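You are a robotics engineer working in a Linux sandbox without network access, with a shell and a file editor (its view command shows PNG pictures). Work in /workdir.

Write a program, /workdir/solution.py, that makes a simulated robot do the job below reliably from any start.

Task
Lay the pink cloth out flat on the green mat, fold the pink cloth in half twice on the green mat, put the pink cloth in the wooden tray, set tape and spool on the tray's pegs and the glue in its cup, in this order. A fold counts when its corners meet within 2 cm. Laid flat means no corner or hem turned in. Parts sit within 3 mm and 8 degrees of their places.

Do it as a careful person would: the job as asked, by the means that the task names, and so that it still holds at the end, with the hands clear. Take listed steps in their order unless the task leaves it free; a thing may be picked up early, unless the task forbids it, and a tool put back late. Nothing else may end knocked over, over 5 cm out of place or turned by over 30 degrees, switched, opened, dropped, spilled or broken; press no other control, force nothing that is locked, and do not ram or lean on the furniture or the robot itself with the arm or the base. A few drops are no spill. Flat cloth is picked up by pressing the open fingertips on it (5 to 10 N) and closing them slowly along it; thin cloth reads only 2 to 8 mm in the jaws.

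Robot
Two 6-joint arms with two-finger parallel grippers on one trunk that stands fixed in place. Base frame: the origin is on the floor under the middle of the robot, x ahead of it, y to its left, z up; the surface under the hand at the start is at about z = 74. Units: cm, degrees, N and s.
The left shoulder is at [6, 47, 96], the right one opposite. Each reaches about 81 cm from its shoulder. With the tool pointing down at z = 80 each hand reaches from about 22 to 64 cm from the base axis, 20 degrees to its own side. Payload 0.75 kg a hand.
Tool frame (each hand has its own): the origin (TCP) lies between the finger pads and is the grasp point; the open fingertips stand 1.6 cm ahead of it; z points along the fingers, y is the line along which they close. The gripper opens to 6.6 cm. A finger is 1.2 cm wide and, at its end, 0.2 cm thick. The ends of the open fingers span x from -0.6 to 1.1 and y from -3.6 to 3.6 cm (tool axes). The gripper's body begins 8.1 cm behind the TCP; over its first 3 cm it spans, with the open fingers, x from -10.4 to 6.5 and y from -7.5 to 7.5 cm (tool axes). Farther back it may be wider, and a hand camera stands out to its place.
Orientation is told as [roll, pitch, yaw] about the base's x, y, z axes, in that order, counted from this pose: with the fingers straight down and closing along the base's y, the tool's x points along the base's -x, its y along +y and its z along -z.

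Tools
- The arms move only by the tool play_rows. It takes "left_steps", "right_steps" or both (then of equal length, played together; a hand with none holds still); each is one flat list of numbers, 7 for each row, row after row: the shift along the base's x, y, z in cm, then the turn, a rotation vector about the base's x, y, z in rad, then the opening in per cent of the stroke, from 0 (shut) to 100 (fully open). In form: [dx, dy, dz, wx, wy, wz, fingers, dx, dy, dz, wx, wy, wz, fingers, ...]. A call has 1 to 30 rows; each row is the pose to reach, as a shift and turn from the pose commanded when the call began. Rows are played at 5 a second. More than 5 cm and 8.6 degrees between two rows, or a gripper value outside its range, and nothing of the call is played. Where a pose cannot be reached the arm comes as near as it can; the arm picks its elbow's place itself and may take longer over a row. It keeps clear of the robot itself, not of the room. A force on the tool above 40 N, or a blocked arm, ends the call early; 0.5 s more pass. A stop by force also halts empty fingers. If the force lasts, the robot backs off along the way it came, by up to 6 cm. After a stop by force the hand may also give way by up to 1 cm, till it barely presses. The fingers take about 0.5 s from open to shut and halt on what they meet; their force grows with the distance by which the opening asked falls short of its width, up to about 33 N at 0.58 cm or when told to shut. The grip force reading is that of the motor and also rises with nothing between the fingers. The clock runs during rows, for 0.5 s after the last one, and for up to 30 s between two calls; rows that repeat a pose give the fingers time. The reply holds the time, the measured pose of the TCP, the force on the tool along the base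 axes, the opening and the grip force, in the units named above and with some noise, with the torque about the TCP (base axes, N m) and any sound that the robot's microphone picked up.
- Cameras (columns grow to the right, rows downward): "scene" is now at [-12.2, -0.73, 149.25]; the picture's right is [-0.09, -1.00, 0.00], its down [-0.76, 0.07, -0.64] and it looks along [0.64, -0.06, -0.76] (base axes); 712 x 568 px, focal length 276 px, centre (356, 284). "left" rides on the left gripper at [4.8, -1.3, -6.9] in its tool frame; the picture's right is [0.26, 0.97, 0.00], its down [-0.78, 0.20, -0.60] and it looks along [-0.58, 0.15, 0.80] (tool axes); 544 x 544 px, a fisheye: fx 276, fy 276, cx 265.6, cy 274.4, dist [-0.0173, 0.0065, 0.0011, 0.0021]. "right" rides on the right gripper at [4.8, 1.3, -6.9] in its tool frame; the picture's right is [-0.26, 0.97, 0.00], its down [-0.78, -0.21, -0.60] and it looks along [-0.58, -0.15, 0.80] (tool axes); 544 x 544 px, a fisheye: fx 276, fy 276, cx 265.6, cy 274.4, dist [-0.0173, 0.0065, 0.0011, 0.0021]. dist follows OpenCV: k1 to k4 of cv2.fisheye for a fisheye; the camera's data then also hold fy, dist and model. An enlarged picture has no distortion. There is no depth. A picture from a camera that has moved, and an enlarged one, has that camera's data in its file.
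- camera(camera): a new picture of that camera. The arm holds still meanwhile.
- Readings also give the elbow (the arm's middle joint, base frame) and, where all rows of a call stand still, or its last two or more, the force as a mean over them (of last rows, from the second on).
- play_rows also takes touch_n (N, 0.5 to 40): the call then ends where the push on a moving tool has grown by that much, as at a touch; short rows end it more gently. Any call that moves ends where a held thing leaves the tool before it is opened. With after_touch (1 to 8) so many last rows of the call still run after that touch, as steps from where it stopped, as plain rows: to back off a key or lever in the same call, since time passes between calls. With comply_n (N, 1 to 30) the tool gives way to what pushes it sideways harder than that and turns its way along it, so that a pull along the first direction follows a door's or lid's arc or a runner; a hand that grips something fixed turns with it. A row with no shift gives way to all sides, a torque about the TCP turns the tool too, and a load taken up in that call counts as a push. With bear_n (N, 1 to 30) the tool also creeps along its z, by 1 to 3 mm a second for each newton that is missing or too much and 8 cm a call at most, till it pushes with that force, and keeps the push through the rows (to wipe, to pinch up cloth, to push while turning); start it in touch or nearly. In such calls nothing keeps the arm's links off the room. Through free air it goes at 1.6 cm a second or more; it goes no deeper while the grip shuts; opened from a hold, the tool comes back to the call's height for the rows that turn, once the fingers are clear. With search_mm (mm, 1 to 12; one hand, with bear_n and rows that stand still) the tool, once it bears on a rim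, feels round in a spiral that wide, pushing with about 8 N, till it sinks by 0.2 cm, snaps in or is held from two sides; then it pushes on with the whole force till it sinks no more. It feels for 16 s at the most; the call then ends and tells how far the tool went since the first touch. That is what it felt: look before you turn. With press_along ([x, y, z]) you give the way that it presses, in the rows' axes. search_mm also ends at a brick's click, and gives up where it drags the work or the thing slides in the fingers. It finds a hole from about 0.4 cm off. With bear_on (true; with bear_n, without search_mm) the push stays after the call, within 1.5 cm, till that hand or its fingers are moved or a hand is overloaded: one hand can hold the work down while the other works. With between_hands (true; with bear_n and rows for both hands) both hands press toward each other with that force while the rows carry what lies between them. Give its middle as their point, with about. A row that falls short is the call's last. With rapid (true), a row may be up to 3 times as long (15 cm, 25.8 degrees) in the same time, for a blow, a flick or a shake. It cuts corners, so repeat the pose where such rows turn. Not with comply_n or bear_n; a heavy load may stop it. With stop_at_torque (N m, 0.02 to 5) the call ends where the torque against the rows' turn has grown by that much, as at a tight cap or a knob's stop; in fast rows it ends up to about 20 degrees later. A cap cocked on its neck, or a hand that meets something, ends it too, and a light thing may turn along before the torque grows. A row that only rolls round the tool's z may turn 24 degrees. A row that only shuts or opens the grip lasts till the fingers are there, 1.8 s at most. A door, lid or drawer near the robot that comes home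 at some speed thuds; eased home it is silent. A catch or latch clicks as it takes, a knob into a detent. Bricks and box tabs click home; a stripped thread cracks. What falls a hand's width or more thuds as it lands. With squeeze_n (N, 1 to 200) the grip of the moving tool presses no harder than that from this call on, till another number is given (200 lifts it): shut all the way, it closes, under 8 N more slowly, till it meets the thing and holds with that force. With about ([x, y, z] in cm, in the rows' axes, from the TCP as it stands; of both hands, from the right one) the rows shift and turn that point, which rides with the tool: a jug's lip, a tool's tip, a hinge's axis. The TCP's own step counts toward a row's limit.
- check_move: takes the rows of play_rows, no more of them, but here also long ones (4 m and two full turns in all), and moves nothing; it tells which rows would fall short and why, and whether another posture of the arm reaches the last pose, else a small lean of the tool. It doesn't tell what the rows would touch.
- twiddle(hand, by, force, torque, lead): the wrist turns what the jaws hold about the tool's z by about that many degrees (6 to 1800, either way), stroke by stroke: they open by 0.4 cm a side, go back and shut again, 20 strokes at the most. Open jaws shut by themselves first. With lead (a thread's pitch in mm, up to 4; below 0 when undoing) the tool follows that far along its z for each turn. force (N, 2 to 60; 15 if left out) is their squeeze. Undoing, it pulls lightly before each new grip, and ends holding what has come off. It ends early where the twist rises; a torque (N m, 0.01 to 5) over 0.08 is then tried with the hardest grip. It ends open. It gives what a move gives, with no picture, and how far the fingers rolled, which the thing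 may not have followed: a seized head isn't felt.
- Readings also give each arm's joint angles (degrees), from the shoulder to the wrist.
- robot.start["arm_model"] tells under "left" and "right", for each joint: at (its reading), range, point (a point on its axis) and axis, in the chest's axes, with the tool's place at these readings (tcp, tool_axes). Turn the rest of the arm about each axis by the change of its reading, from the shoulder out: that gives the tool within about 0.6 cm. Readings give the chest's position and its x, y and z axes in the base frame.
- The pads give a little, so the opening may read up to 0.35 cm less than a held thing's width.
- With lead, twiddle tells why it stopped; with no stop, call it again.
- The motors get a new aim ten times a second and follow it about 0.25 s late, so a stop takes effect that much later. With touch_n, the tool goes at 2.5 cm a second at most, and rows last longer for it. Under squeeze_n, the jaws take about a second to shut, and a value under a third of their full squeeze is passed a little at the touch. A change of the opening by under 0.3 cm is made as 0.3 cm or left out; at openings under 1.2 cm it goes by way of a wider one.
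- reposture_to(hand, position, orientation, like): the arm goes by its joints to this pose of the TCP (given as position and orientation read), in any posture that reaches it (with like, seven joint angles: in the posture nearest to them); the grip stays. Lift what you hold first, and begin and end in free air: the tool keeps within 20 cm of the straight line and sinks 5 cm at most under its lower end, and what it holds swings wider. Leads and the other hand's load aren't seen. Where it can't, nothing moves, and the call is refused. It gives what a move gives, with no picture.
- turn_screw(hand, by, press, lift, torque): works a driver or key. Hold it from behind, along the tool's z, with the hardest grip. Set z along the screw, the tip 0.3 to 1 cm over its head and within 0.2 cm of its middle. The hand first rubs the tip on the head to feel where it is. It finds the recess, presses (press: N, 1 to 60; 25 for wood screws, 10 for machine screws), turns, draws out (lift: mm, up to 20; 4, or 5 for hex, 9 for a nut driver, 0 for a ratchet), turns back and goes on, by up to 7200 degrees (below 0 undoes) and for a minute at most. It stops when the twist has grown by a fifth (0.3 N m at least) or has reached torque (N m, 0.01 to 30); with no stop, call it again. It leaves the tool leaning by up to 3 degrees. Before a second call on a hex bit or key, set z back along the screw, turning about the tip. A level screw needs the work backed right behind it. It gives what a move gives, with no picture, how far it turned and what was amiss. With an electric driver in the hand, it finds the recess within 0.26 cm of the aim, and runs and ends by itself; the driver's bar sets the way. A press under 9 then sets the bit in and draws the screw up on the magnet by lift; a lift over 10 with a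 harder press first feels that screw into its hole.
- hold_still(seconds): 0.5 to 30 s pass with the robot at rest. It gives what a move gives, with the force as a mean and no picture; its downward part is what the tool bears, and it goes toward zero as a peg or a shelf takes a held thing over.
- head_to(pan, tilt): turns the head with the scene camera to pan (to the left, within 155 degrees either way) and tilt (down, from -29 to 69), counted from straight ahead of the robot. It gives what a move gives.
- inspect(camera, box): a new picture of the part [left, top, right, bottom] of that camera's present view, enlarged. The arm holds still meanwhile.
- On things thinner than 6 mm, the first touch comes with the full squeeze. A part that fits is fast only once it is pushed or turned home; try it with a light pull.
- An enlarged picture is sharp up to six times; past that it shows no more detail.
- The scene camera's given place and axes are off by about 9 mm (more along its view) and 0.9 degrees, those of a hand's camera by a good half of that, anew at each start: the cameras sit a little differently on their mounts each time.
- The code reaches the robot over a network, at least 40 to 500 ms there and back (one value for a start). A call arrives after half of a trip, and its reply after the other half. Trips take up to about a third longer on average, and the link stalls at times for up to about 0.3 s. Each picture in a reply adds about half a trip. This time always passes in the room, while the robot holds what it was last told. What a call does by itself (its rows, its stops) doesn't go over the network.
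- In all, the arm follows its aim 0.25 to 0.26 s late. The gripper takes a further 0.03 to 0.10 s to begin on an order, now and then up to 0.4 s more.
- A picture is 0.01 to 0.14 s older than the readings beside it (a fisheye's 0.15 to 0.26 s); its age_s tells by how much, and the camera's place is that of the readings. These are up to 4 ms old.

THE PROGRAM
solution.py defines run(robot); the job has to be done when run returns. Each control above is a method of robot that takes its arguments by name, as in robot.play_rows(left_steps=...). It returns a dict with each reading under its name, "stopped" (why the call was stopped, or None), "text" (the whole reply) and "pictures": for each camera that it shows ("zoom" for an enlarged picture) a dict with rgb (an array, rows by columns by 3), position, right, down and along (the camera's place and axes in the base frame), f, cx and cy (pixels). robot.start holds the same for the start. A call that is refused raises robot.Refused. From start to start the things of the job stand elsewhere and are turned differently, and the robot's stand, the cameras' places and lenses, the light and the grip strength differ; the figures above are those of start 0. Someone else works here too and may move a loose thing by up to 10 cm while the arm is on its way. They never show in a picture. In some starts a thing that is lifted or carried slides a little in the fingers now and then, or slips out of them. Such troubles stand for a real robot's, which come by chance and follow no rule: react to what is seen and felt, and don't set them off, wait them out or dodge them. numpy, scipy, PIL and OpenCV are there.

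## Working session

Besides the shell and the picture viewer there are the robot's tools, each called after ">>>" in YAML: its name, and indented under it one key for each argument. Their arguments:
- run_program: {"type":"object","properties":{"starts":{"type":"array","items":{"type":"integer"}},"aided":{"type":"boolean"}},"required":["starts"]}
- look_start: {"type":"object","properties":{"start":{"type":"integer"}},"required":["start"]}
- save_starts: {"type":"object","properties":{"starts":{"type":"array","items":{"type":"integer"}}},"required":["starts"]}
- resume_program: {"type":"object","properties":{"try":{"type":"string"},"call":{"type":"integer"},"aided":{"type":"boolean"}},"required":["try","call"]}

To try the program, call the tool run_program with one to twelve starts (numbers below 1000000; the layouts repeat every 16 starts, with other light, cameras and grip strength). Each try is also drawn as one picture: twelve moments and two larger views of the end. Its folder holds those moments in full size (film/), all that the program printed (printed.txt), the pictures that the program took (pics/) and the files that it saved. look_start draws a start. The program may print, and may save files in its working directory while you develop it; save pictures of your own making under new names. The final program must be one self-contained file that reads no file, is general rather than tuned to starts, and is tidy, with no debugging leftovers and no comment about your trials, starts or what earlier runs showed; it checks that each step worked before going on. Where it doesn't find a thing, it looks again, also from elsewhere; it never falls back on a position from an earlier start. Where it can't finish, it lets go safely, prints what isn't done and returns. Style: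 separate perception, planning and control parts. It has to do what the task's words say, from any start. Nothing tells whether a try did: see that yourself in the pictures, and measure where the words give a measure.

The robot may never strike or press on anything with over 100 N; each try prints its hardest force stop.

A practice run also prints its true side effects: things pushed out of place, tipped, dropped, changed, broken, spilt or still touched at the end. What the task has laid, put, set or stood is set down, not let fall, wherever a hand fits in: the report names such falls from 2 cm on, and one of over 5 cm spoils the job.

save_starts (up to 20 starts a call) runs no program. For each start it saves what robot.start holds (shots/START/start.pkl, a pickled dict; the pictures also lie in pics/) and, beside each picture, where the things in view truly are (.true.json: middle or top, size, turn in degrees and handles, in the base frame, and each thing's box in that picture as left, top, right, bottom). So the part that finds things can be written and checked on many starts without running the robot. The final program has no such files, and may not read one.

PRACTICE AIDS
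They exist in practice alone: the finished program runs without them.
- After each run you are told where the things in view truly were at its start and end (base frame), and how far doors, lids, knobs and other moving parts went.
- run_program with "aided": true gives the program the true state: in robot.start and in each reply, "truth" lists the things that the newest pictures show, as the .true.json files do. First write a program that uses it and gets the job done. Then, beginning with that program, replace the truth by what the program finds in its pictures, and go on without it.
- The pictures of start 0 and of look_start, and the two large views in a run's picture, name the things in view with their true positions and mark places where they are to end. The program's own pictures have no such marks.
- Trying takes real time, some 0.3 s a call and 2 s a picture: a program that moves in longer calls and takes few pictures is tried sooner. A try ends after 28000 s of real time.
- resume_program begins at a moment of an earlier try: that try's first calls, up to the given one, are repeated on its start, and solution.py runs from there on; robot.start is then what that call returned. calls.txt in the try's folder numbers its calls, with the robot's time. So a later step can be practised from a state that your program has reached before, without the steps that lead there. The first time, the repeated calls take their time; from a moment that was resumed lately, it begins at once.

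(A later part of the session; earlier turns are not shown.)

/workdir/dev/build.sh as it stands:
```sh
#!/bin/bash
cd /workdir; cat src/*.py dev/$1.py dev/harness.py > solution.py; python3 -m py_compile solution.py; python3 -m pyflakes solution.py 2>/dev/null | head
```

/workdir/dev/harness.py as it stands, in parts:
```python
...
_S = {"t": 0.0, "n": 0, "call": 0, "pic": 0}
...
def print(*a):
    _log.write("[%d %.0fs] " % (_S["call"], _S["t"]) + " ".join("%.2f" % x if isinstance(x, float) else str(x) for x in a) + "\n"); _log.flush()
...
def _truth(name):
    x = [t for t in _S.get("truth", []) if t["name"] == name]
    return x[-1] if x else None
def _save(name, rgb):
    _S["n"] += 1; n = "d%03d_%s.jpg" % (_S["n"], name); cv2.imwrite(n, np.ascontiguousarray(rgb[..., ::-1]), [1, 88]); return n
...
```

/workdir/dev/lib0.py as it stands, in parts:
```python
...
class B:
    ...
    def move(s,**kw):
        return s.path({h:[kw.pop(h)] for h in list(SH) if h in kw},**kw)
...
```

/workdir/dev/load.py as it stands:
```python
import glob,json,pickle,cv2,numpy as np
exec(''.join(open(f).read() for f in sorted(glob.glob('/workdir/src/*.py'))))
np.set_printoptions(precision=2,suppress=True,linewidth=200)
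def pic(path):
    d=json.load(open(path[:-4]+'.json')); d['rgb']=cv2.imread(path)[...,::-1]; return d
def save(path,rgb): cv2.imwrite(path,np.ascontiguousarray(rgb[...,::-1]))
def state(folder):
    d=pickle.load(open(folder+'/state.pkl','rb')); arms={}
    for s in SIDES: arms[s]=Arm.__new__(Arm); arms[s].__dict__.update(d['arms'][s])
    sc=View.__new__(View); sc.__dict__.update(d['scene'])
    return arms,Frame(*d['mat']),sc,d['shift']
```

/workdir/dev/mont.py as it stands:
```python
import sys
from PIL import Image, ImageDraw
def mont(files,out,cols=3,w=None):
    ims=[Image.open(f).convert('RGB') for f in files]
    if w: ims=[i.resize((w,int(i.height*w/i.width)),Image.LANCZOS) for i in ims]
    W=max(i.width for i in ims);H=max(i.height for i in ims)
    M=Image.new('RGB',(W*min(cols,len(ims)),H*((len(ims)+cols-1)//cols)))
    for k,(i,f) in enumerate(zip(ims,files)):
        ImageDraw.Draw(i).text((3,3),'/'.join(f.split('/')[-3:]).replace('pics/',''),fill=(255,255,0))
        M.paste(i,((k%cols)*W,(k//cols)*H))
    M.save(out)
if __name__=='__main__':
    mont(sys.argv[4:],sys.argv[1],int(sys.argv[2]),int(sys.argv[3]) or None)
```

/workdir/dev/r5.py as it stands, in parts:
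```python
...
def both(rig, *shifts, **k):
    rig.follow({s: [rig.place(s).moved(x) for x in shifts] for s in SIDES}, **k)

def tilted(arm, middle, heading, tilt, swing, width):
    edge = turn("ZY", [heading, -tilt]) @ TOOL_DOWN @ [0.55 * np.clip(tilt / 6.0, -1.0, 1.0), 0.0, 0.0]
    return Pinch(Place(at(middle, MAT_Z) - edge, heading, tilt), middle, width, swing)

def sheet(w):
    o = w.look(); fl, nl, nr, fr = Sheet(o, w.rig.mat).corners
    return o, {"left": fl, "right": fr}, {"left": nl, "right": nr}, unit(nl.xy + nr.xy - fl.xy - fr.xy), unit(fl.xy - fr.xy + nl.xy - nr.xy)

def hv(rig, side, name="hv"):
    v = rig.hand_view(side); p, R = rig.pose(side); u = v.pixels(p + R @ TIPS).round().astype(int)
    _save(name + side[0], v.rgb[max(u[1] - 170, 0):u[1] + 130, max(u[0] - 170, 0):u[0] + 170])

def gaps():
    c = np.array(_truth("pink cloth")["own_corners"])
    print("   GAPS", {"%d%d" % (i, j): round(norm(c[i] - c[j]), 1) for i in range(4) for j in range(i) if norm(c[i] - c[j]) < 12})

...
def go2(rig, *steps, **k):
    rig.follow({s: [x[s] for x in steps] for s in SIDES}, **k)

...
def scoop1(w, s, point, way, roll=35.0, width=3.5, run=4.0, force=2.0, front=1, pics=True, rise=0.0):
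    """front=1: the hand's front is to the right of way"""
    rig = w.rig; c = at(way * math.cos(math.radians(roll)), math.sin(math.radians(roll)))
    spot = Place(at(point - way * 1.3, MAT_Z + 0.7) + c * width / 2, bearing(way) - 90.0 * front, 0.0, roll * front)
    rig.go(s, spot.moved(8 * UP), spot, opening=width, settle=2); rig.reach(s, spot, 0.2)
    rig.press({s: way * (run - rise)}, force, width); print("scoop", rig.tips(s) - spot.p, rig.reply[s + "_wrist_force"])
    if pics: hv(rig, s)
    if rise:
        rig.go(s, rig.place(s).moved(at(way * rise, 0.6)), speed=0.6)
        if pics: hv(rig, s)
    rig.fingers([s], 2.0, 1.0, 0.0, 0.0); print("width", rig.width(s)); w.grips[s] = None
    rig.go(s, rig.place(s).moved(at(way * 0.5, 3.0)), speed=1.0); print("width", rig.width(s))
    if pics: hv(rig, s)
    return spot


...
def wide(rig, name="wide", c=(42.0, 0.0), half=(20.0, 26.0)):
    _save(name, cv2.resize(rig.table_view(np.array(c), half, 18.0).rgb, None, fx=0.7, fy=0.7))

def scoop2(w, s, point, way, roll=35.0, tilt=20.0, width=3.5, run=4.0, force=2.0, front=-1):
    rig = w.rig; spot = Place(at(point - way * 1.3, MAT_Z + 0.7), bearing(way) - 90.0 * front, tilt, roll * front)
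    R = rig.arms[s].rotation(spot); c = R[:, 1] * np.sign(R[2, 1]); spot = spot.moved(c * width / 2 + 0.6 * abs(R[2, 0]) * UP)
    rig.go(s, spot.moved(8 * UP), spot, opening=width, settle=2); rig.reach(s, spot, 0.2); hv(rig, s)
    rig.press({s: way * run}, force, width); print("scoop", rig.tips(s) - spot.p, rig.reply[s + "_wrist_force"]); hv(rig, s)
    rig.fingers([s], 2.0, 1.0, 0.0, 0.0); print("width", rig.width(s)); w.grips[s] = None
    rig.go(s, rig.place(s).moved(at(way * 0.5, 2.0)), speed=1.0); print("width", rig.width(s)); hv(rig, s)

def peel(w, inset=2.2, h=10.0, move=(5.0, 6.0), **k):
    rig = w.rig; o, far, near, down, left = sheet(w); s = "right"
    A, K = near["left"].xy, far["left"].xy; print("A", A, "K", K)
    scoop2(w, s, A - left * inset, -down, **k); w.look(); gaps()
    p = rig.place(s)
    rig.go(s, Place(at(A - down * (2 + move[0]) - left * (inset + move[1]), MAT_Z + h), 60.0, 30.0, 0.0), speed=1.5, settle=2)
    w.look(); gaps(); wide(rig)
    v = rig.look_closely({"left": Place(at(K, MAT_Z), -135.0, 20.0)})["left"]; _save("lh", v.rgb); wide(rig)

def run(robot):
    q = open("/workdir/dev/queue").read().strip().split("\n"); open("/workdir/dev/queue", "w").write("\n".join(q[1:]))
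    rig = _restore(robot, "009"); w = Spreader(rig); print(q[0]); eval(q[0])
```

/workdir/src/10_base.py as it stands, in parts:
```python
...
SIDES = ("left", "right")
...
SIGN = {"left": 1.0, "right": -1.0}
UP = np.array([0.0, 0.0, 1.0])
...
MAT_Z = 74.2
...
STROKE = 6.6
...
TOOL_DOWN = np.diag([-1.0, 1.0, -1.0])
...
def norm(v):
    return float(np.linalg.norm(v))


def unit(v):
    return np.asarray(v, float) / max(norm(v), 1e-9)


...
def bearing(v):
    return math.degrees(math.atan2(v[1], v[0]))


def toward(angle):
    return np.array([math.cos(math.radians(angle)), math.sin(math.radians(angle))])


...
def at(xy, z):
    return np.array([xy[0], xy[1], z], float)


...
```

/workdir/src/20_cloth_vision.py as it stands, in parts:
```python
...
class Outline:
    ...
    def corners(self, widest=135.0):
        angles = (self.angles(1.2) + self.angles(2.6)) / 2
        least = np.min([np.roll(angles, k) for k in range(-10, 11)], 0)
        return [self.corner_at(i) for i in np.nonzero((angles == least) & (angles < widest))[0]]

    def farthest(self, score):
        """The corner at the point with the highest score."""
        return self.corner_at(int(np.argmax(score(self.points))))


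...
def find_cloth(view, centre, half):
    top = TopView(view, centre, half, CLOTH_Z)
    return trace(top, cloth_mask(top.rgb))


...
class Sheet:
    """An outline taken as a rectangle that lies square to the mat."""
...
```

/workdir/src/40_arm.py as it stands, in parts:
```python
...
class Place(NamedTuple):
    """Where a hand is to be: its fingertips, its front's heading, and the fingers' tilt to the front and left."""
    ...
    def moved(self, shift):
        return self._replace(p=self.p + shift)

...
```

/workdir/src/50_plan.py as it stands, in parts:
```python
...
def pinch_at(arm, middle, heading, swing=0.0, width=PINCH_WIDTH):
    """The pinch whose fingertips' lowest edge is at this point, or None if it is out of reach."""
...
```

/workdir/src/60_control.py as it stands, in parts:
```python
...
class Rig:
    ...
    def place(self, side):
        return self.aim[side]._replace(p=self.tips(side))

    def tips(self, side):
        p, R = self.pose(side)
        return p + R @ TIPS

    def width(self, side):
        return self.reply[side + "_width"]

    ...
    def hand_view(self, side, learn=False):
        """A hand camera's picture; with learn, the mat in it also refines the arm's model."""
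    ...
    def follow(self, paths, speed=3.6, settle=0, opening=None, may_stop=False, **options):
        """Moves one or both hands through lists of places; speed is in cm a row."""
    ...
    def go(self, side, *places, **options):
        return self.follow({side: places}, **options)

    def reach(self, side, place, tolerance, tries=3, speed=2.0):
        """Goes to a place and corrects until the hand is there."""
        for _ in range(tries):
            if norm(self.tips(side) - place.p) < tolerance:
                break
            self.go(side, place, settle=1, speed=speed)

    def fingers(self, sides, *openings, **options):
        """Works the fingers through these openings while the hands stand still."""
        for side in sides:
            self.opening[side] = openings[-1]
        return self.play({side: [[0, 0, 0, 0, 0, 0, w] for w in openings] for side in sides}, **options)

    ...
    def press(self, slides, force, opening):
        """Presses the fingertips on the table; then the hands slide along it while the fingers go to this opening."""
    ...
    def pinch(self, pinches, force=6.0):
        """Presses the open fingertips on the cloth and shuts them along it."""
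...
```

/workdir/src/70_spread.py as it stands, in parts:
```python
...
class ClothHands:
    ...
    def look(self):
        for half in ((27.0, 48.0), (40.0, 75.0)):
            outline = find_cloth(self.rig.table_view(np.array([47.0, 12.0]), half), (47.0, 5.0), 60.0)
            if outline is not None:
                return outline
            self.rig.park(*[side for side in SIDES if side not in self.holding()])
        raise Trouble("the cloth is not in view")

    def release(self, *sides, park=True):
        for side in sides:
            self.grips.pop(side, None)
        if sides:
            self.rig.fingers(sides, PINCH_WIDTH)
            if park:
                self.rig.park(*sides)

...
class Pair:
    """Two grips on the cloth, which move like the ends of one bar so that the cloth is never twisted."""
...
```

```bash
cd /workdir; cat runs/033_start7/log.txt; python3 dev/mont.py /tmp/m.png 4 400 runs/033_start7/d0*.jpg
```

```text
[1 163s] mid1(w), peel(w)
[2 163s]   look d001_scene.jpg cover 0.97 [[62.1, 11.6, 74.7], [60.3, -21.9, 74.3], [27.6, -23.8, 74.7], [26.6, 10.9, 74.3]] 0.96
[5 178s]   pinch left [43.9 11.1] head -89 tilt 0 swing 0 err [-0.3 -0.   0.1] roll 0.5 w 0.21 F [-0.3, 1.0, 8.8]
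[5 178s]   pinch right [ 44.2 -19.9] head 91 tilt 0 swing 0 err [-0.5 -0.2 -0.1] roll -0.1 w 0.21 F [-2.7, -1.9, 8.8]
[6 179s] [0.21, 0.21]
[14 197s]   look d002_scene.jpg cover 0.50 [[52.5, 5.6, 74.4], [52.1, -29.3, 74.4], [52.7, -29.8, 74.3], [52.1, 5.2, 74.3]] 0.51
[14 197s]    GAPS {'21': 0.8, '30': 0.6}
[15 197s]   look d003_scene.jpg cover 0.50 [[52.5, 5.6, 74.4], [52.1, -29.3, 74.4], [52.7, -29.8, 74.3], [52.1, 5.2, 74.3]] 0.51
[15 197s] A [34.4  6.6] K [51.7  7.2]
[21 212s] scoop [ 3.8 -0.1 -0.8] [-4.8, -7.8, 6.9]
[23 218s] width 0.39
[24 220s] width 0.36
[26 220s]   look d007_scene.jpg cover 0.17 [[52.7, 5.5, 74.3], [52.1, -29.3, 74.4], [52.6, -29.8, 74.3], [52.4, 5.1, 74.3]] 0.48
[26 220s]    GAPS {'21': 0.7, '30': 0.5}
[28 223s]   look d008_scene.jpg cover 0.27 [[47.9, 4.5, 74.3], [52.1, -29.3, 74.4], [52.6, -29.8, 74.3], [47.6, 4.3, 74.3]] 0.41
[28 223s]    GAPS {'21': 0.7, '30': 0.4}
[32 229s] real time 138
```

View /tmp/m.png

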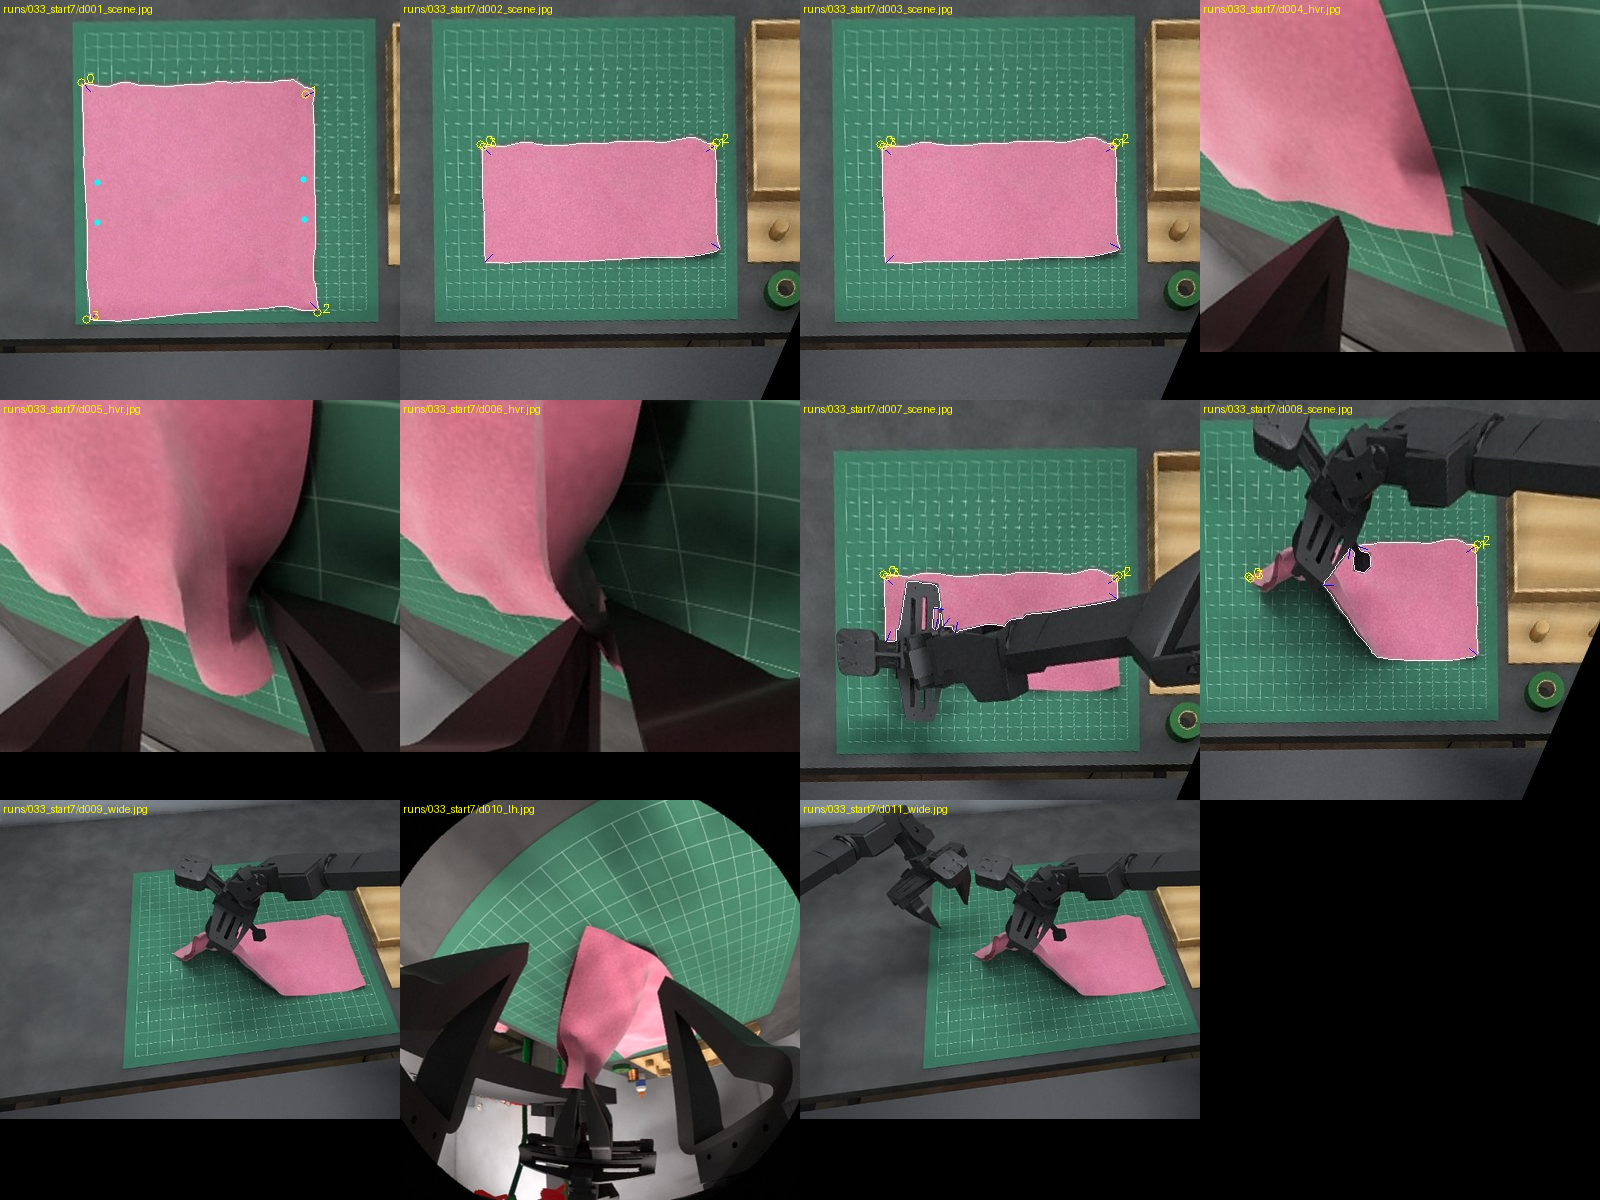

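```bash
cd /workdir; ls runs/033_start7 runs/033_start7/film runs/033_start7/pics; tail -22 runs/033_start7/calls.txt | cut -c1-150; python3 dev/mont.py /tmp/m.png 2 700 runs/033_start7/d009_wide.jpg runs/033_start7/d010_lh.jpg
```

```text
runs/033_start7:
calls.txt
d001_scene.jpg
d002_scene.jpg
d003_scene.jpg
d004_hvr.jpg
d005_hvr.jpg
d006_hvr.jpg
d007_scene.jpg
d008_scene.jpg
d009_wide.jpg
d010_lh.jpg
d011_wide.jpg
film
film.png
log.txt
pics
printed.txt
solution.py
state.pkl

runs/033_start7/film:
00_161s.png
01_178s.png
02_178s.png
03_189s.png
04_189s.png
05_203s.png
06_203s.png
07_218s.png
08_218s.png
09_230s.png
10_230s.png
11_230s.png

runs/033_start7/pics:
081_zoom.json
081_zoom.png
083_zoom.json
083_zoom.png
097_zoom.json
097_zoom.png
098_zoom.json
098_zoom.png
104_right.json
104_right.png
106_right.json
106_right.png
110_right.json
110_right.png
111_zoom.json
111_zoom.png
113_zoom.json
113_zoom.png
114_zoom.json
114_zoom.png
116_left.json
116_left.png
117_zoom.json
117_zoom.png
70 192.5 s play_rows
71 193.6 s play_rows
72 197.1 s play_rows
73 197.3 s inspect
74 197.8 s inspect
75 203.0 s play_rows
76 204.2 s play_rows
77 205.2 s play_rows
78 206.3 s play_rows
79 206.5 s camera
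80 211.5 s play_rows
81 211.7 s camera
82 218.3 s play_rows
83 219.6 s play_rows
84 219.8 s camera
85 220.1 s inspect
86 223.2 s play_rows
87 223.3 s inspect
88 223.9 s inspect
89 229.4 s play_rows
90 229.6 s camera
91 230.0 s inspect
```

View /tmp/m.png

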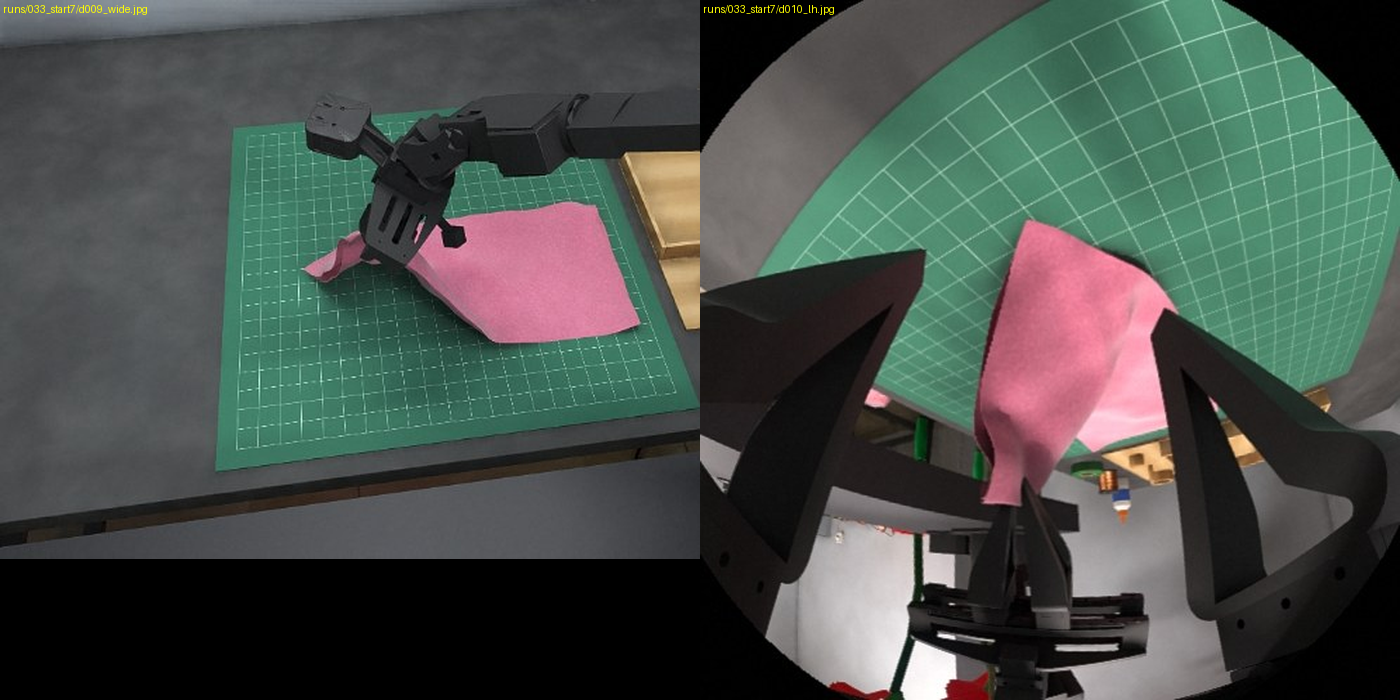

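```bash
cd /workdir; python3 - <<'E'
s=open('dev/r5.py').read()
i=s.index('def peel(');j=s.index('def run(')
s=s[:i]+'''def aimed(p, fingers, closing):
    z = unit(fingers); y = unit(closing - z * (closing @ z))
    heading, pitch, roll = Rotation.from_matrix(np.c_[np.cross(y, z), y, z] @ TOOL_DOWN).as_euler("ZYX", degrees=True)
    return Place(p, heading, -pitch, roll)

def peel(w, inset=2.2, h=11.0, move=(3.0, 2.0), **k):
    rig = w.rig; o, far, near, down, left = sheet(w); s = "right"
    A, K = near["left"].xy, far["left"].xy; print("A", A, "K", K); e = -down
    scoop2(w, s, A - left * inset, e, **k)
    rig.go(s, Place(at(A + e * (2 + move[0]) - left * (inset + move[1]), MAT_Z + h), bearing(left), 35.0, -15.0), speed=1.5, settle=2)
    top = rig.tips(s) + at(left * inset, 0); guess = at(top[:2] + e * math.sqrt(14.5 ** 2 - h * h), MAT_Z)
    t, sp = math.radians(45), math.radians(45)
    spot = aimed(guess, at(-left * math.sin(t), -math.cos(t)), at(e * math.cos(sp) - left * math.sin(sp) * math.cos(t), math.sin(sp) * math.sin(t))); print(spot)
    rig.go("left", spot.moved(at(left * 12, 14)), spot.moved(at(left * 7 + e * 1.5, 6)), opening=STROKE, settle=2)
    v = rig.hand_view("left", learn=True); _save("lh", v.rgb); wide(rig); gaps()
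    o = find_cloth(v, guess[:2], 9.0); K = o.farthest(lambda p: p @ (e + left)).xy; print("K", K, "guess", guess, _truth("pink cloth")["own_corners"], _S["shift"])
    K = at(K, MAT_Z); u = unit(top - K); G = K + 2.6 * u - at(left * 2.2, 0); print("G", G, u)
    rig.go("left", spot._replace(p=G + at(left * 4.5, 0)), opening=4.0, settle=1, speed=2.0); hv(rig, "left")
    rig.go("left", spot._replace(p=G), speed=1.0, settle=1); rig.reach("left", spot._replace(p=G), 0.3); hv(rig, "left")
    rig.fingers(["left"], 2.0, 1.0, 0.0, 0.0); print("width", rig.width("left")); hv(rig, "left"); w.grips["left"] = None; wide(rig); gaps()

def layfold(w, x0=31.0, y=-3.0, tl=20.0, tr=40.0, roll=25.0):
    rig = w.rig; L, R = rig.tips("left"), rig.tips("right"); span = norm(L - R); print("span", span, L, R)
    def places(m, z, way=90.0, roll=0.0, span=span):
        return {s: Place(at(np.asarray(m) + SIGN[s] * toward(way) * span / 2, MAT_Z + z), way / 3 - 30 - SIGN[s] * 90.0, {"left": tl, "right": tr}[s], SIGN[s] * roll) for s in SIDES}
    m = (L + R)[:2] / 2
    go2(rig, places(m, 14, 25.0), places(m, 24, 70.0), places((x0, y), 37.0), settle=4, speed=2.5); wide(rig); gaps(); print([rig.width(s) for s in SIDES])
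    go2(rig, places((x0, y), 35.0), places((x0 + 9, y), 27.0), places((x0 + 27, y), 11.0), speed=2.0, settle=1); wide(rig)
    o = w.look(); gaps(); sh = Sheet(o, rig.mat); K2, P2 = sh.corners[1].xy, sh.corners[2].xy; print("K2", K2, "P2", P2, _truth("pink cloth")["own_corners"])
    way = bearing(K2 - P2); fwd = toward(way - 90); q = K2 + fwd * 2.2 - toward(way) * (2.6 + span / 2)
    go2(rig, places(q + fwd * 13, 12.5, way), places(q + fwd * 6, 6.0, way, roll), speed=2.0, settle=1); _save("lh", rig.hand_view("left").rgb); wide(rig)
    go2(rig, places(q + fwd * 2, 2.5, way, roll), places(q, 1.2, way, roll), speed=1.5, settle=1); hv(rig, "left"); hv(rig, "right"); wide(rig); gaps()
    rig.fingers(SIDES, 2.5); hv(rig, "left"); hv(rig, "right")
    rig.follow({s: [rig.place(s).moved(at(d, 0.5)), rig.place(s).moved(at(1.3 * d, 8.0))._replace(roll=0.0)] for s, d in (("left", -3.5 * fwd + 1.5 * toward(way)), ("right", -4.0 * toward(way) - 1.0 * fwd))}, speed=1.0)
    w.release(*SIDES); w.look(); gaps(); wide(rig)

'''+s[j:]
s=s.replace("""rig.reach(s, spot, 0.2); hv(rig, s)
    rig.press({s: way * run}""","""rig.reach(s, spot, 0.2)
    rig.press({s: way * run}""").replace("""speed=1.0); print("width", rig.width(s)); hv(rig, s)
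""","""speed=1.0); print("width", rig.width(s))
""")
open('dev/r5.py','w').write(s)
E
dev/build.sh r5; echo "peel(w), layfold(w)" > dev/queue
```

```text
(no output)
```

>>> resume_program:
  try: "033_start7"
  call: 73
  aided: true

```text
start 7: the program ran to its end; ended at 262 s after 42 calls; force stops 0; side effects: none; picture: runs/034_start7/film.png
truly, at the start (base frame, cm): pink cloth middle [47.5, 32.1, 76.5], its own corners [[36.7, 33.5, 74.3], [43.6, 27.7, 74.1], [43.6, 23.8, 74.6], [50.9, 37.3, 74.1]], 20% lying open; green mat top [49.0, -10.0, 74.2], turned -90.0 degrees; wooden tray top [56.0, -47.0, 74.5], turned -90.0 degrees; narrow green tape roll middle [29.9, -39.7, 74.8], turned -175.0 degrees; copper wire spool middle [30.6, -46.9, 76.0], turned 172.0 degrees; small white glue bottle middle [30.0, -54.9, 78.7], turned -167.0 degrees; wooden tray middle [51.5, -47.0, 75.7], turned -90.0 degrees
truly, at the end (base frame, cm): pink cloth middle [44.5, -8.1, 74.9], its own corners [[41.1, -1.5, 75.7], [38.2, -1.5, 75.1], [33.0, -1.9, 74.6], [35.1, -2.0, 75.2]], 26% lying open; green mat top [49.0, -10.0, 74.2], turned -90.0 degrees; wooden tray top [56.0, -47.0, 74.5], turned -90.0 degrees; narrow green tape roll middle [29.9, -39.7, 74.8], turned -175.0 degrees; copper wire spool middle [30.6, -46.9, 76.0], turned 172.0 degrees; small white glue bottle middle [30.0, -54.9, 78.7], turned -167.0 degrees; wooden tray middle [51.5, -47.0, 75.7], turned -90.0 degrees
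```

```bash
cd /workdir; cat runs/034_start7/log.txt; python3 dev/mont.py /tmp/m.png 5 380 runs/034_start7/d0*.jpg
```

```text
[1 199s] peel(w), layfold(w)
[2 199s]   look d001_scene.jpg cover 0.50 [[52.5, 5.6, 74.4], [52.1, -29.3, 74.4], [52.7, -29.8, 74.3], [52.1, 5.2, 74.3]] 0.51
[2 199s] A [34.4  6.6] K [51.5  7.3]
[7 212s] scoop [ 3.7 -0.  -0.8] [-7.4, -9.8, 11.2]
[9 214s] width 0.34
[10 216s] width 0.31
[11 218s] Place(p=array([49.3,  5.9, 74.2]), heading=np.float64(-142.55694410011228), tilt=np.float64(30.066264108325722), roll=np.float64(35.210158559521766))
[14 224s]    GAPS {'21': 0.9, '30': 0.7}
[14 224s] K [45.2 10.4] guess [49.3  5.9 74.2] [[45.0, 8.5, 74.8], [51.8, -25.5, 74.4], [52.4, -26.1, 74.3], [45.5, 8.4, 74.3]] [-0.3  1.9]
[14 224s] G [44.2  7.2 76.4] [-0.4 -0.4  0.8]
[20 232s]    STOP stopped in row 2 (left hand): the held thing left the tool; the commanded pose is now the measured one
[20 232s] width 0.91
[22 232s]    GAPS {'21': 0.8, '30': 1.4}
[22 232s] span 11.50 [44.   7.4 76.2] [40.   3.6 86.2]
[24 238s]    GAPS {'21': 2.4, '30': 1.6}
[24 238s] [0.18, 0.31]
[27 244s]   look d012_scene.jpg cover 0.48 [[57.5, 4.2, 85.9], [38.2, -1.5, 75.3], [32.9, -1.8, 75.1], [58.1, 3.8, 84.4]] 0.34
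[27 244s]    GAPS {'21': 5.3, '30': 1.7}
[27 244s] K2 [33.1 -0.3] P2 [ 37.8 -15.7] [[57.5, 4.2, 85.9], [38.2, -1.5, 75.3], [32.9, -1.8, 75.1], [58.1, 3.8, 84.4]]
[34 250s]    GAPS {'10': 5.5, '20': 7.9, '21': 5.3, '30': 1.5, '31': 4.2, '32': 7.4}
[41 261s]   look d020_scene.jpg cover 0.27 [[41.1, -1.5, 75.7], [38.2, -1.5, 75.1], [33.0, -1.9, 74.6], [35.1, -2.0, 75.2]] 0.26
[41 261s]    GAPS {'10': 3.0, '20': 8.2, '21': 5.2, '30': 6.0, '31': 3.1, '32': 2.2}
[42 261s] real time 223
```

View /tmp/m.png

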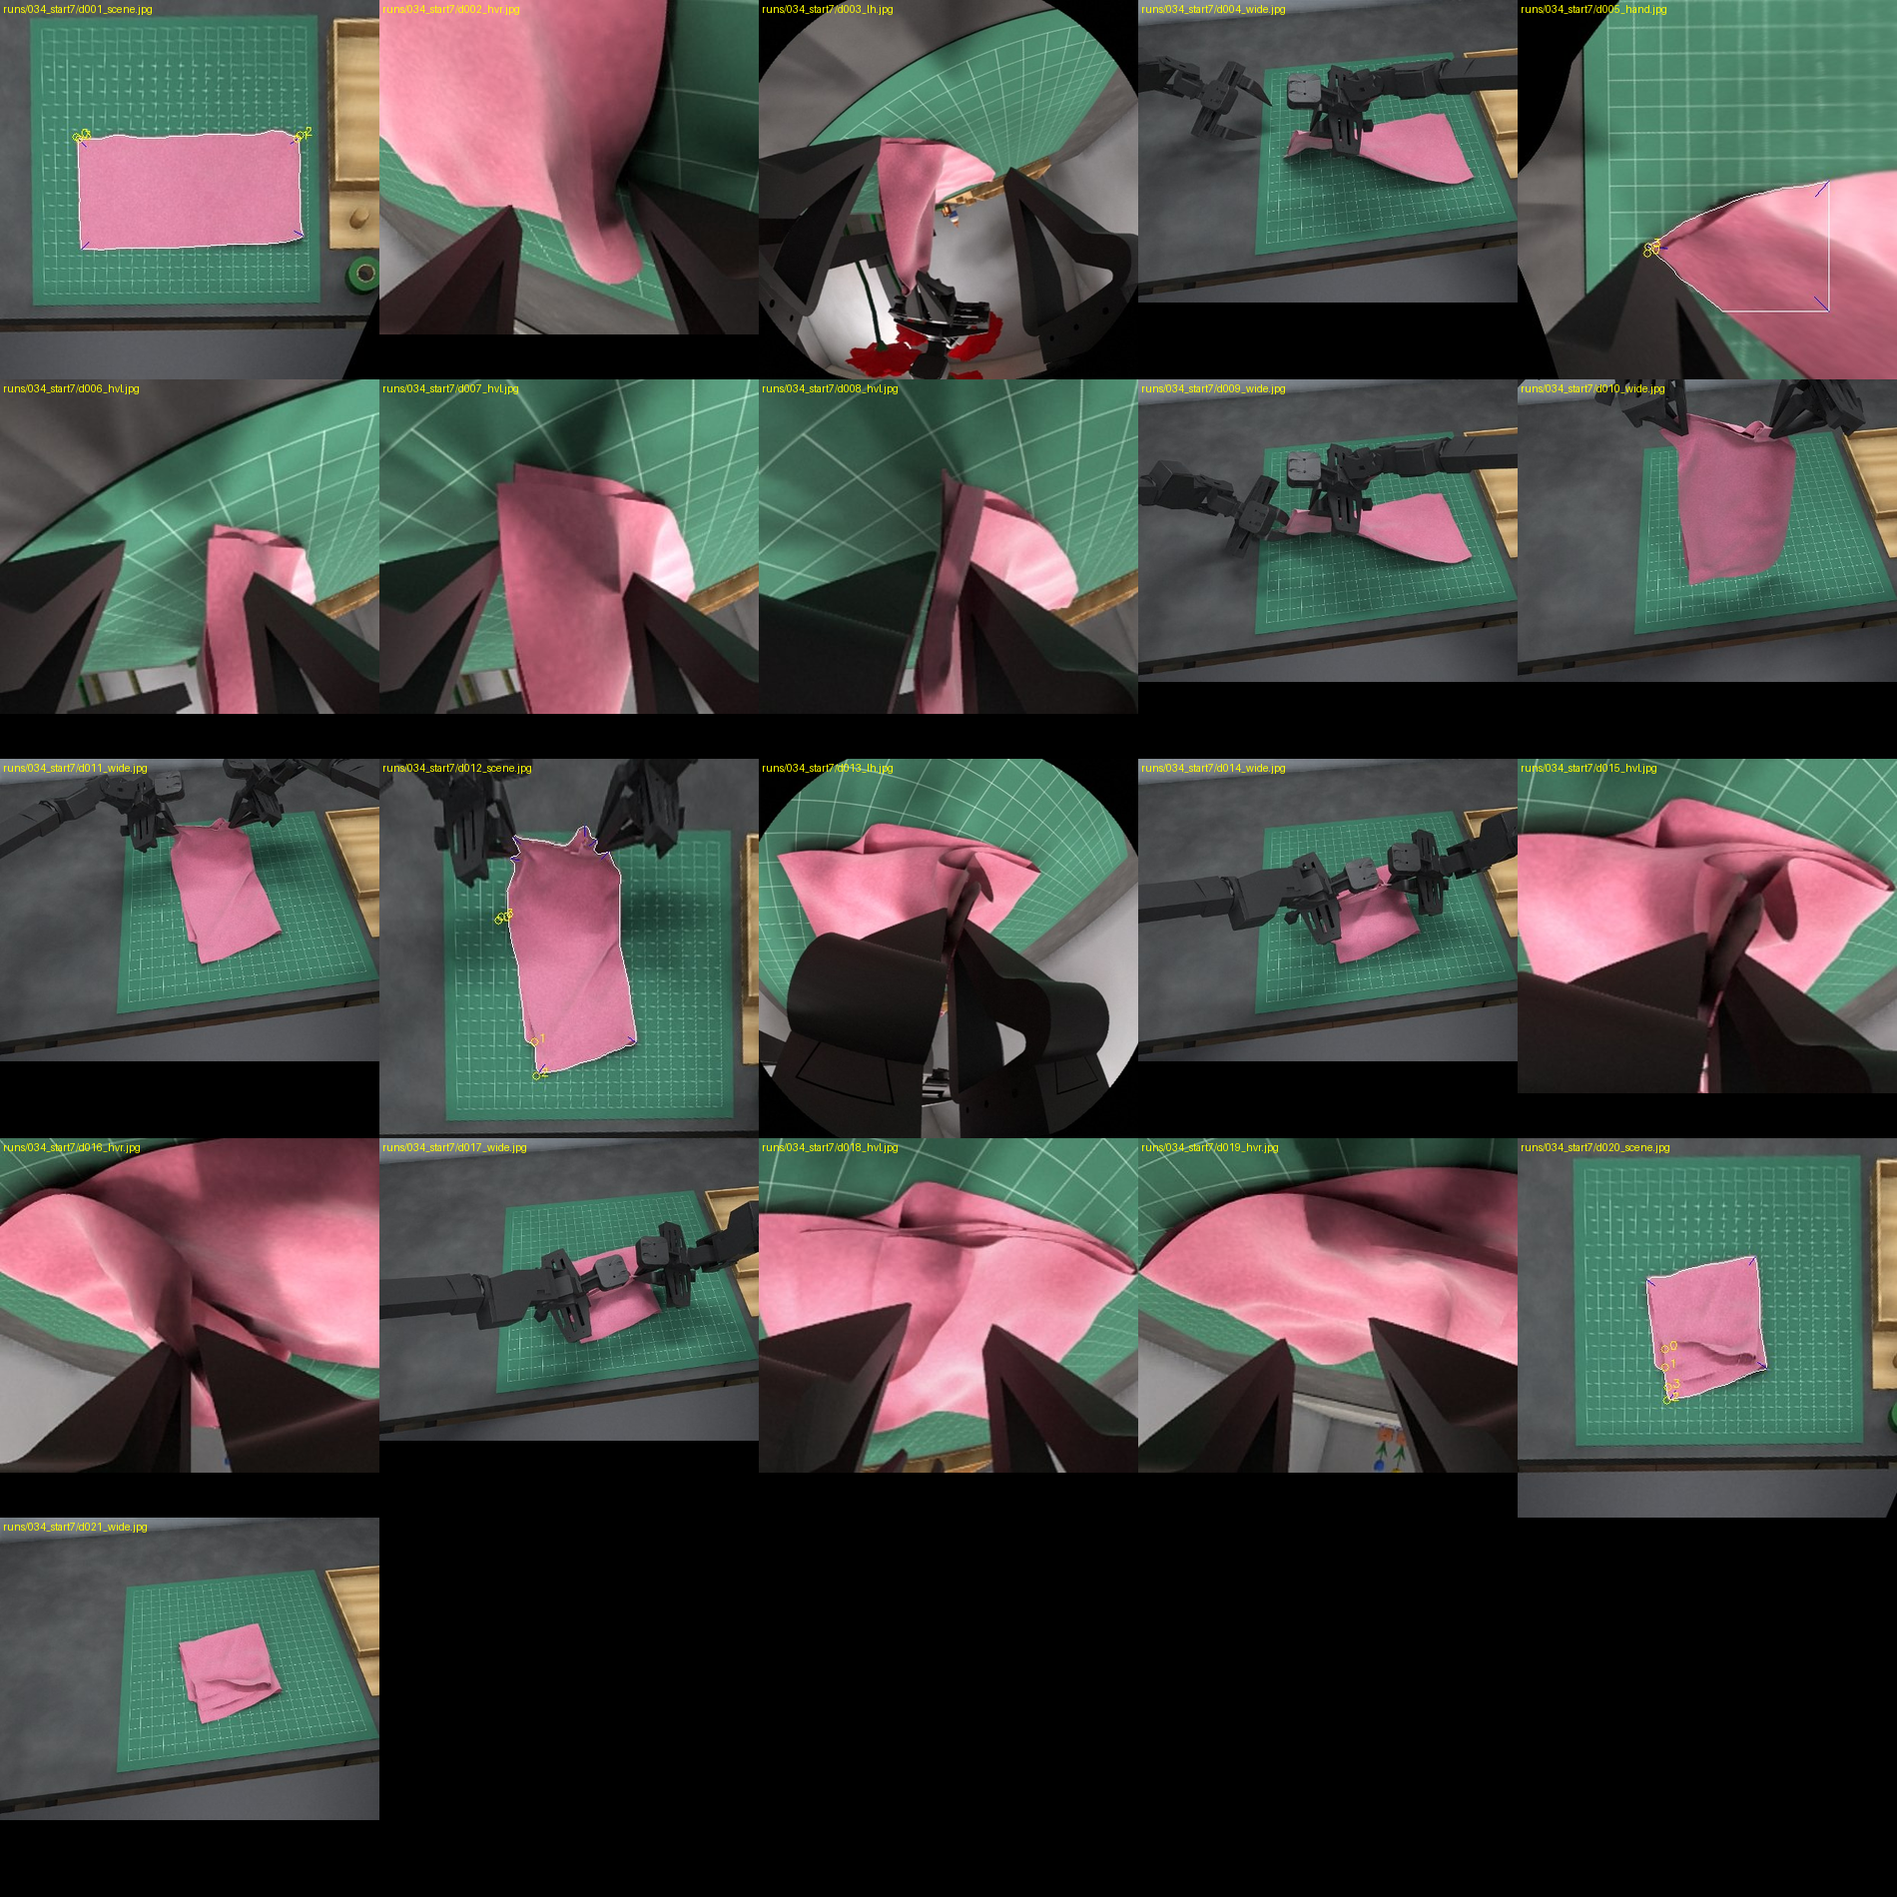

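```bash
cd /workdir; python3 - <<'E'
s=open('dev/r5.py').read()
j=s.index('def run(')
s=s[:j]+'''def mid1r(w, inset=1.6, m1=(44.5, -14.0), way=180.0, roll=30.0, drag=4.5):
    rig = w.rig; o, far, near, down, left = sheet(w)
    pins = {s: pinch_at(rig.arms[s], (near[s].xy + far[s].xy) / 2 - SIGN[s] * left * inset, bearing(-SIGN[s] * left), 0, 6.0) for s in SIDES}
    rig.follow({s: [p.place.moved(8 * UP)] for s, p in pins.items()}, opening=6.0)
    rig.pinch(pins); w.grips.update(pins)
    both(rig, 3 * UP, speed=1.5); print([rig.width(s) for s in SIDES])
    pair = Pair(rig, o); m1 = np.array(m1); back = toward(way - 90); m0 = m1 + back * (14.5 + drag)
    def pl(m, z, wy, r=0.0):
        return {s: Place(at(m + SIGN[s] * toward(wy) * pair.span / 2, MAT_Z + z), wy - (180.0 if s == "left" else 0.0) - (wy - 90) * (0.5 if s == "right" else 0.3), 0.0, SIGN[s] * r) for s in SIDES}
    pair.follow(pair.places(pair.middle, MAT_Z + 19.0), *[pl(pair.middle + u * (m0 - pair.middle), 19.5, 90 + u * (way - 90)) for u in (0.33, 0.66)], pl(m0, 17.5, way), settle=3, speed=2.5); wide(rig)
    pair.follow(pl(m1 + 7 * back, 3.5, way, roll), pl(m1, 1.2, way, roll), speed=2.0, settle=1); wide(rig)
    rig.fingers(SIDES, 2.5); both(rig, at(-2.5 * back, 2.5), at(-2.5 * back, 8), speed=1.5)
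    rig.follow({s: [rig.place(s)._replace(roll=0.0)] for s in SIDES})
    w.release(*SIDES); w.look(); gaps()

def strip(w):
    o, far, near, down, left = sheet(w)
    M, C = ((far[s].xy + near[s].xy) / 2 for s in SIDES)
    return M, C, toward(bearing(-down) + 90), -down

def ridge(w, inset=0.9, tilt=25.0, hs=((3, 0), (6, 0), (9, 0))):
    rig = w.rig; M, C, e, f = strip(w); s = "right"
    p = tilted(rig.arms[s], C + e * inset, bearing(e), tilt, 0, 6.0)
    rig.go(s, p.place.moved(8 * UP), opening=6.0); rig.pinch({s: p}); w.grips[s] = p
    rig.go("left", Place(at(M + e * 9, MAT_Z + 14), bearing(-e), 40.0), Place(at(M + e * 7, MAT_Z + 5), bearing(-e), 40.0), settle=1)
    for h, d in hs:
        rig.go(s, p.place.moved(at(e * d, h)), speed=1.5, settle=2); print(rig.width(s)); _save("lh", rig.hand_view("left").rgb[60:460, 70:470]); wide(rig, c=(45, -5), half=(18, 15))

'''+s[j:]
open('dev/r5.py','w').write(s)
E
dev/build.sh r5; echo "mid1r(w), ridge(w)" > dev/queue; cat dev/m1.py; sed -n 1,40p dev/mock.py
```

```text
exec(open('/workdir/dev/mock.py').read())
exec(open('/workdir/dev/r3.py').read())
def _save(*a): pass
for n,v in ((0,("X",6.0,30)),(1,("Y",5.0,20)),(0,("Y",5.0,20))):
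    m,rig=mock_rig(n); w=Spreader(rig); m.poly=[[36,39],[40,30],[38,22],[52,26],[58,35],[50,44]]; c=spread_middle(rig.mat)
    look=w.look; seq=[m.poly,[[62,20],[36,8],[38,-2],[31,-9],[46,-5]],[[63,14],[30,6],[44,-15],[63,-15]],square((46,0),16,17),square(c),square(c)]+[square(c-[8.75,0],8.75,17.5)]*5
    def f():
        m.poly=seq.pop(0); o=look(); print('look',round(o.area),round(m.t),[rig.tips(s) for s in SIDES],m.worst); m.worst={}; return o
    w.look=f; w.run(); print('done',m.t,spread_middle(rig.mat)); fold1(w,v); fold2(w,v)
exec(open('/workdir/dev/load.py').read())
class Mock:
    """Perfect arms and a flat polygon for cloth."""
    class Refused(Exception): pass
    def __init__(s, n):
        s.start=pickle.load(open(f'/workdir/shots/{n}/start.pkl','rb')); s.arms={h:Arm(h,s.start) for h in SIDES}
        s.pose={h:s.arms[h].read_pose(s.start) for h in SIDES}; s.w={h:6.6 for h in SIDES}; s.t=0; s.poly=None; s.worst={}; s.taut=29
    def reply(s):
        r={'stopped':None,'t':s.t,'text':''}
        for h in SIDES:
            p,R=s.pose[h]; r[h+'_position']=p; r[h+'_orientation']=Rotation.from_matrix(R@TOOL_DOWN).as_euler('xyz',degrees=True); r[h+'_width']=max(s.w[h],0.2); r[h+'_wrist_force']=[0,0,0]
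        return r
    def hold_still(s,seconds): return s.reply()
    def play_rows(s,left_steps=None,right_steps=None,bear_n=None,press_along=None,**k):
        for h,rows in (('left',left_steps),('right',right_steps)):
            if rows is None: continue
            rows=np.reshape(rows,(-1,7)); assert len(rows)<=30; p0,R0=s.pose[h]; a=s.arms[h]
            for r in rows:
                p,R=p0+r[:3],turn_by(r[3:6])@R0; assert norm(p-s.pose[h][0])<=5 and norm(turn_vector(R@s.pose[h][1].T))<=np.radians(8.6) and 0<=r[6]<=100
                q=a.inverse(p,R); miss=norm(a.forward(q)[0]-p); q=np.degrees(q)
                if miss>0.5 or abs(q[4])>120 or q[4]<3 or abs(q[3])>100 or q[1]<-20 or q[1]>100: s.worst[(h,*np.round(p/5)*5)]=(round(miss,1),q.round())
                s.pose[h]=(p,R); s.w[h]=r[6]*.066
            if press_along is not None and press_along[1]:
                d=norm(s.pose['left'][0]-s.pose['right'][0]); s.pose[h]=(s.pose[h][0]+np.array(press_along)*np.clip(s.taut-d,0,4.5),s.pose[h][1])
        s.t+=len(left_steps or right_steps)/7*.2+.7
        return s.reply()
    def render(s,d):
        v=View(d); h,w=v.rgb.shape[:2]; g=v.on_level(np.mgrid[:w,:h].T,CLOTH_Z)
        m=cv2.fillPoly(np.zeros((1200,2000),np.uint8),[((np.array(s.poly)+[0,100])*10).round().astype(int)[:,::-1]],1)
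        m=cv2.remap(m,(g[...,1]*10+1000).astype(np.float32),(g[...,0]*10).astype(np.float32),0)
        return dict(d,rgb=np.where(m[...,None]>0,[240,120,150],[90,90,90]).astype(np.uint8))
    def camera(s,camera):
        d=dict(s.start['pictures'][camera])
        if camera!='scene':
            a=s.arms[camera]; p,R=s.pose[camera]; C=R@a.mount_R; d.update(position=p+R@a.mount_p,right=C[:,0],down=C[:,1],along=C[:,2])
        return {'pictures':{camera:s.render(d)}}
    def inspect(s,camera,box): return {'pictures':{'zoom':s.camera(camera)['pictures'][camera]}}
def mock_rig(n):
    m=Mock(n); rig=Rig(m); rig.mat=find_mat(rig.scene); return m,rig
def square(c,h=17.5,hy=None): return [[c[0]+i*h,c[1]+j*(hy or h)] for i,j in ((1,1),(-1,1),(-1,-1),(1,-1))]
```

>>> resume_program:
  try: "009_start7"
  call: 59
  aided: true

```text
start 7: the program ran to its end; ended at 226 s after 30 calls; force stops 0; side effects: kit cloth is still touched; picture: runs/035_start7/film.png
truly, at the start (base frame, cm): pink cloth middle [47.5, 32.1, 76.5], its own corners [[36.7, 33.5, 74.3], [43.6, 27.7, 74.1], [43.6, 23.8, 74.6], [50.9, 37.3, 74.1]], 20% lying open; green mat top [49.0, -10.0, 74.2], turned -90.0 degrees; wooden tray top [56.0, -47.0, 74.5], turned -90.0 degrees; narrow green tape roll middle [29.9, -39.7, 74.8], turned -175.0 degrees; copper wire spool middle [30.6, -46.9, 76.0], turned 172.0 degrees; small white glue bottle middle [30.0, -54.9, 78.7], turned -167.0 degrees; wooden tray middle [51.5, -47.0, 75.7], turned -90.0 degrees
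truly, at the end (base frame, cm): pink cloth middle [46.5, -11.4, 77.2], its own corners [[32.6, -4.5, 74.4], [60.0, -4.1, 74.3], [59.9, -4.3, 74.3], [32.6, -5.7, 74.3]], 35% lying open; green mat top [49.0, -10.0, 74.2], turned -90.0 degrees; wooden tray top [56.0, -47.0, 74.5], turned -90.0 degrees; narrow green tape roll middle [29.9, -39.7, 74.8], turned -175.0 degrees; copper wire spool middle [30.6, -46.9, 76.0], turned 172.0 degrees; small white glue bottle middle [30.0, -54.9, 78.7], turned -167.0 degrees; wooden tray middle [51.5, -47.0, 75.7], turned -90.0 degrees
```

```bash
cd /workdir; cat runs/035_start7/log.txt; python3 dev/mont.py /tmp/m.png 4 380 runs/035_start7/d0*.jpg
```

```text
[1 163s] mid1r(w), ridge(w)
[2 163s]   look d001_scene.jpg cover 0.97 [[62.1, 11.6, 74.7], [60.3, -21.9, 74.3], [27.6, -23.8, 74.7], [26.6, 10.9, 74.3]] 0.96
[5 178s]   pinch left [43.9 11.1] head -89 tilt 0 swing 0 err [-0.3 -0.   0.1] roll 0.5 w 0.21 F [-0.3, 1.0, 8.8]
[5 178s]   pinch right [ 44.2 -19.9] head 91 tilt 0 swing 0 err [-0.5 -0.2 -0.1] roll -0.1 w 0.21 F [-2.7, -1.9, 8.8]
[6 179s] [0.21, 0.21]
[16 200s]   look d004_scene.jpg cover 0.48 [[27.9, -0.2, 74.8], [63.2, -1.7, 74.3], [62.8, -1.9, 74.3], [27.7, -1.8, 74.3]] 0.50
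[16 200s]    GAPS {'21': 0.4, '30': 1.7}
[17 200s]   look d005_scene.jpg cover 0.48 [[27.9, -0.2, 74.8], [63.2, -1.7, 74.3], [62.8, -1.9, 74.3], [27.7, -1.8, 74.3]] 0.50
[20 215s]   pinch right [ 46.  -14.9] head 88 tilt 25 swing 0 err [-0.7 -0.1 -0. ] roll 0.0 w 0.34 F [-1.3, -1.8, 8.6]
[22 221s] 0.31
[25 224s] 0.31
[28 226s] 0.31
[30 226s] real time 164
```

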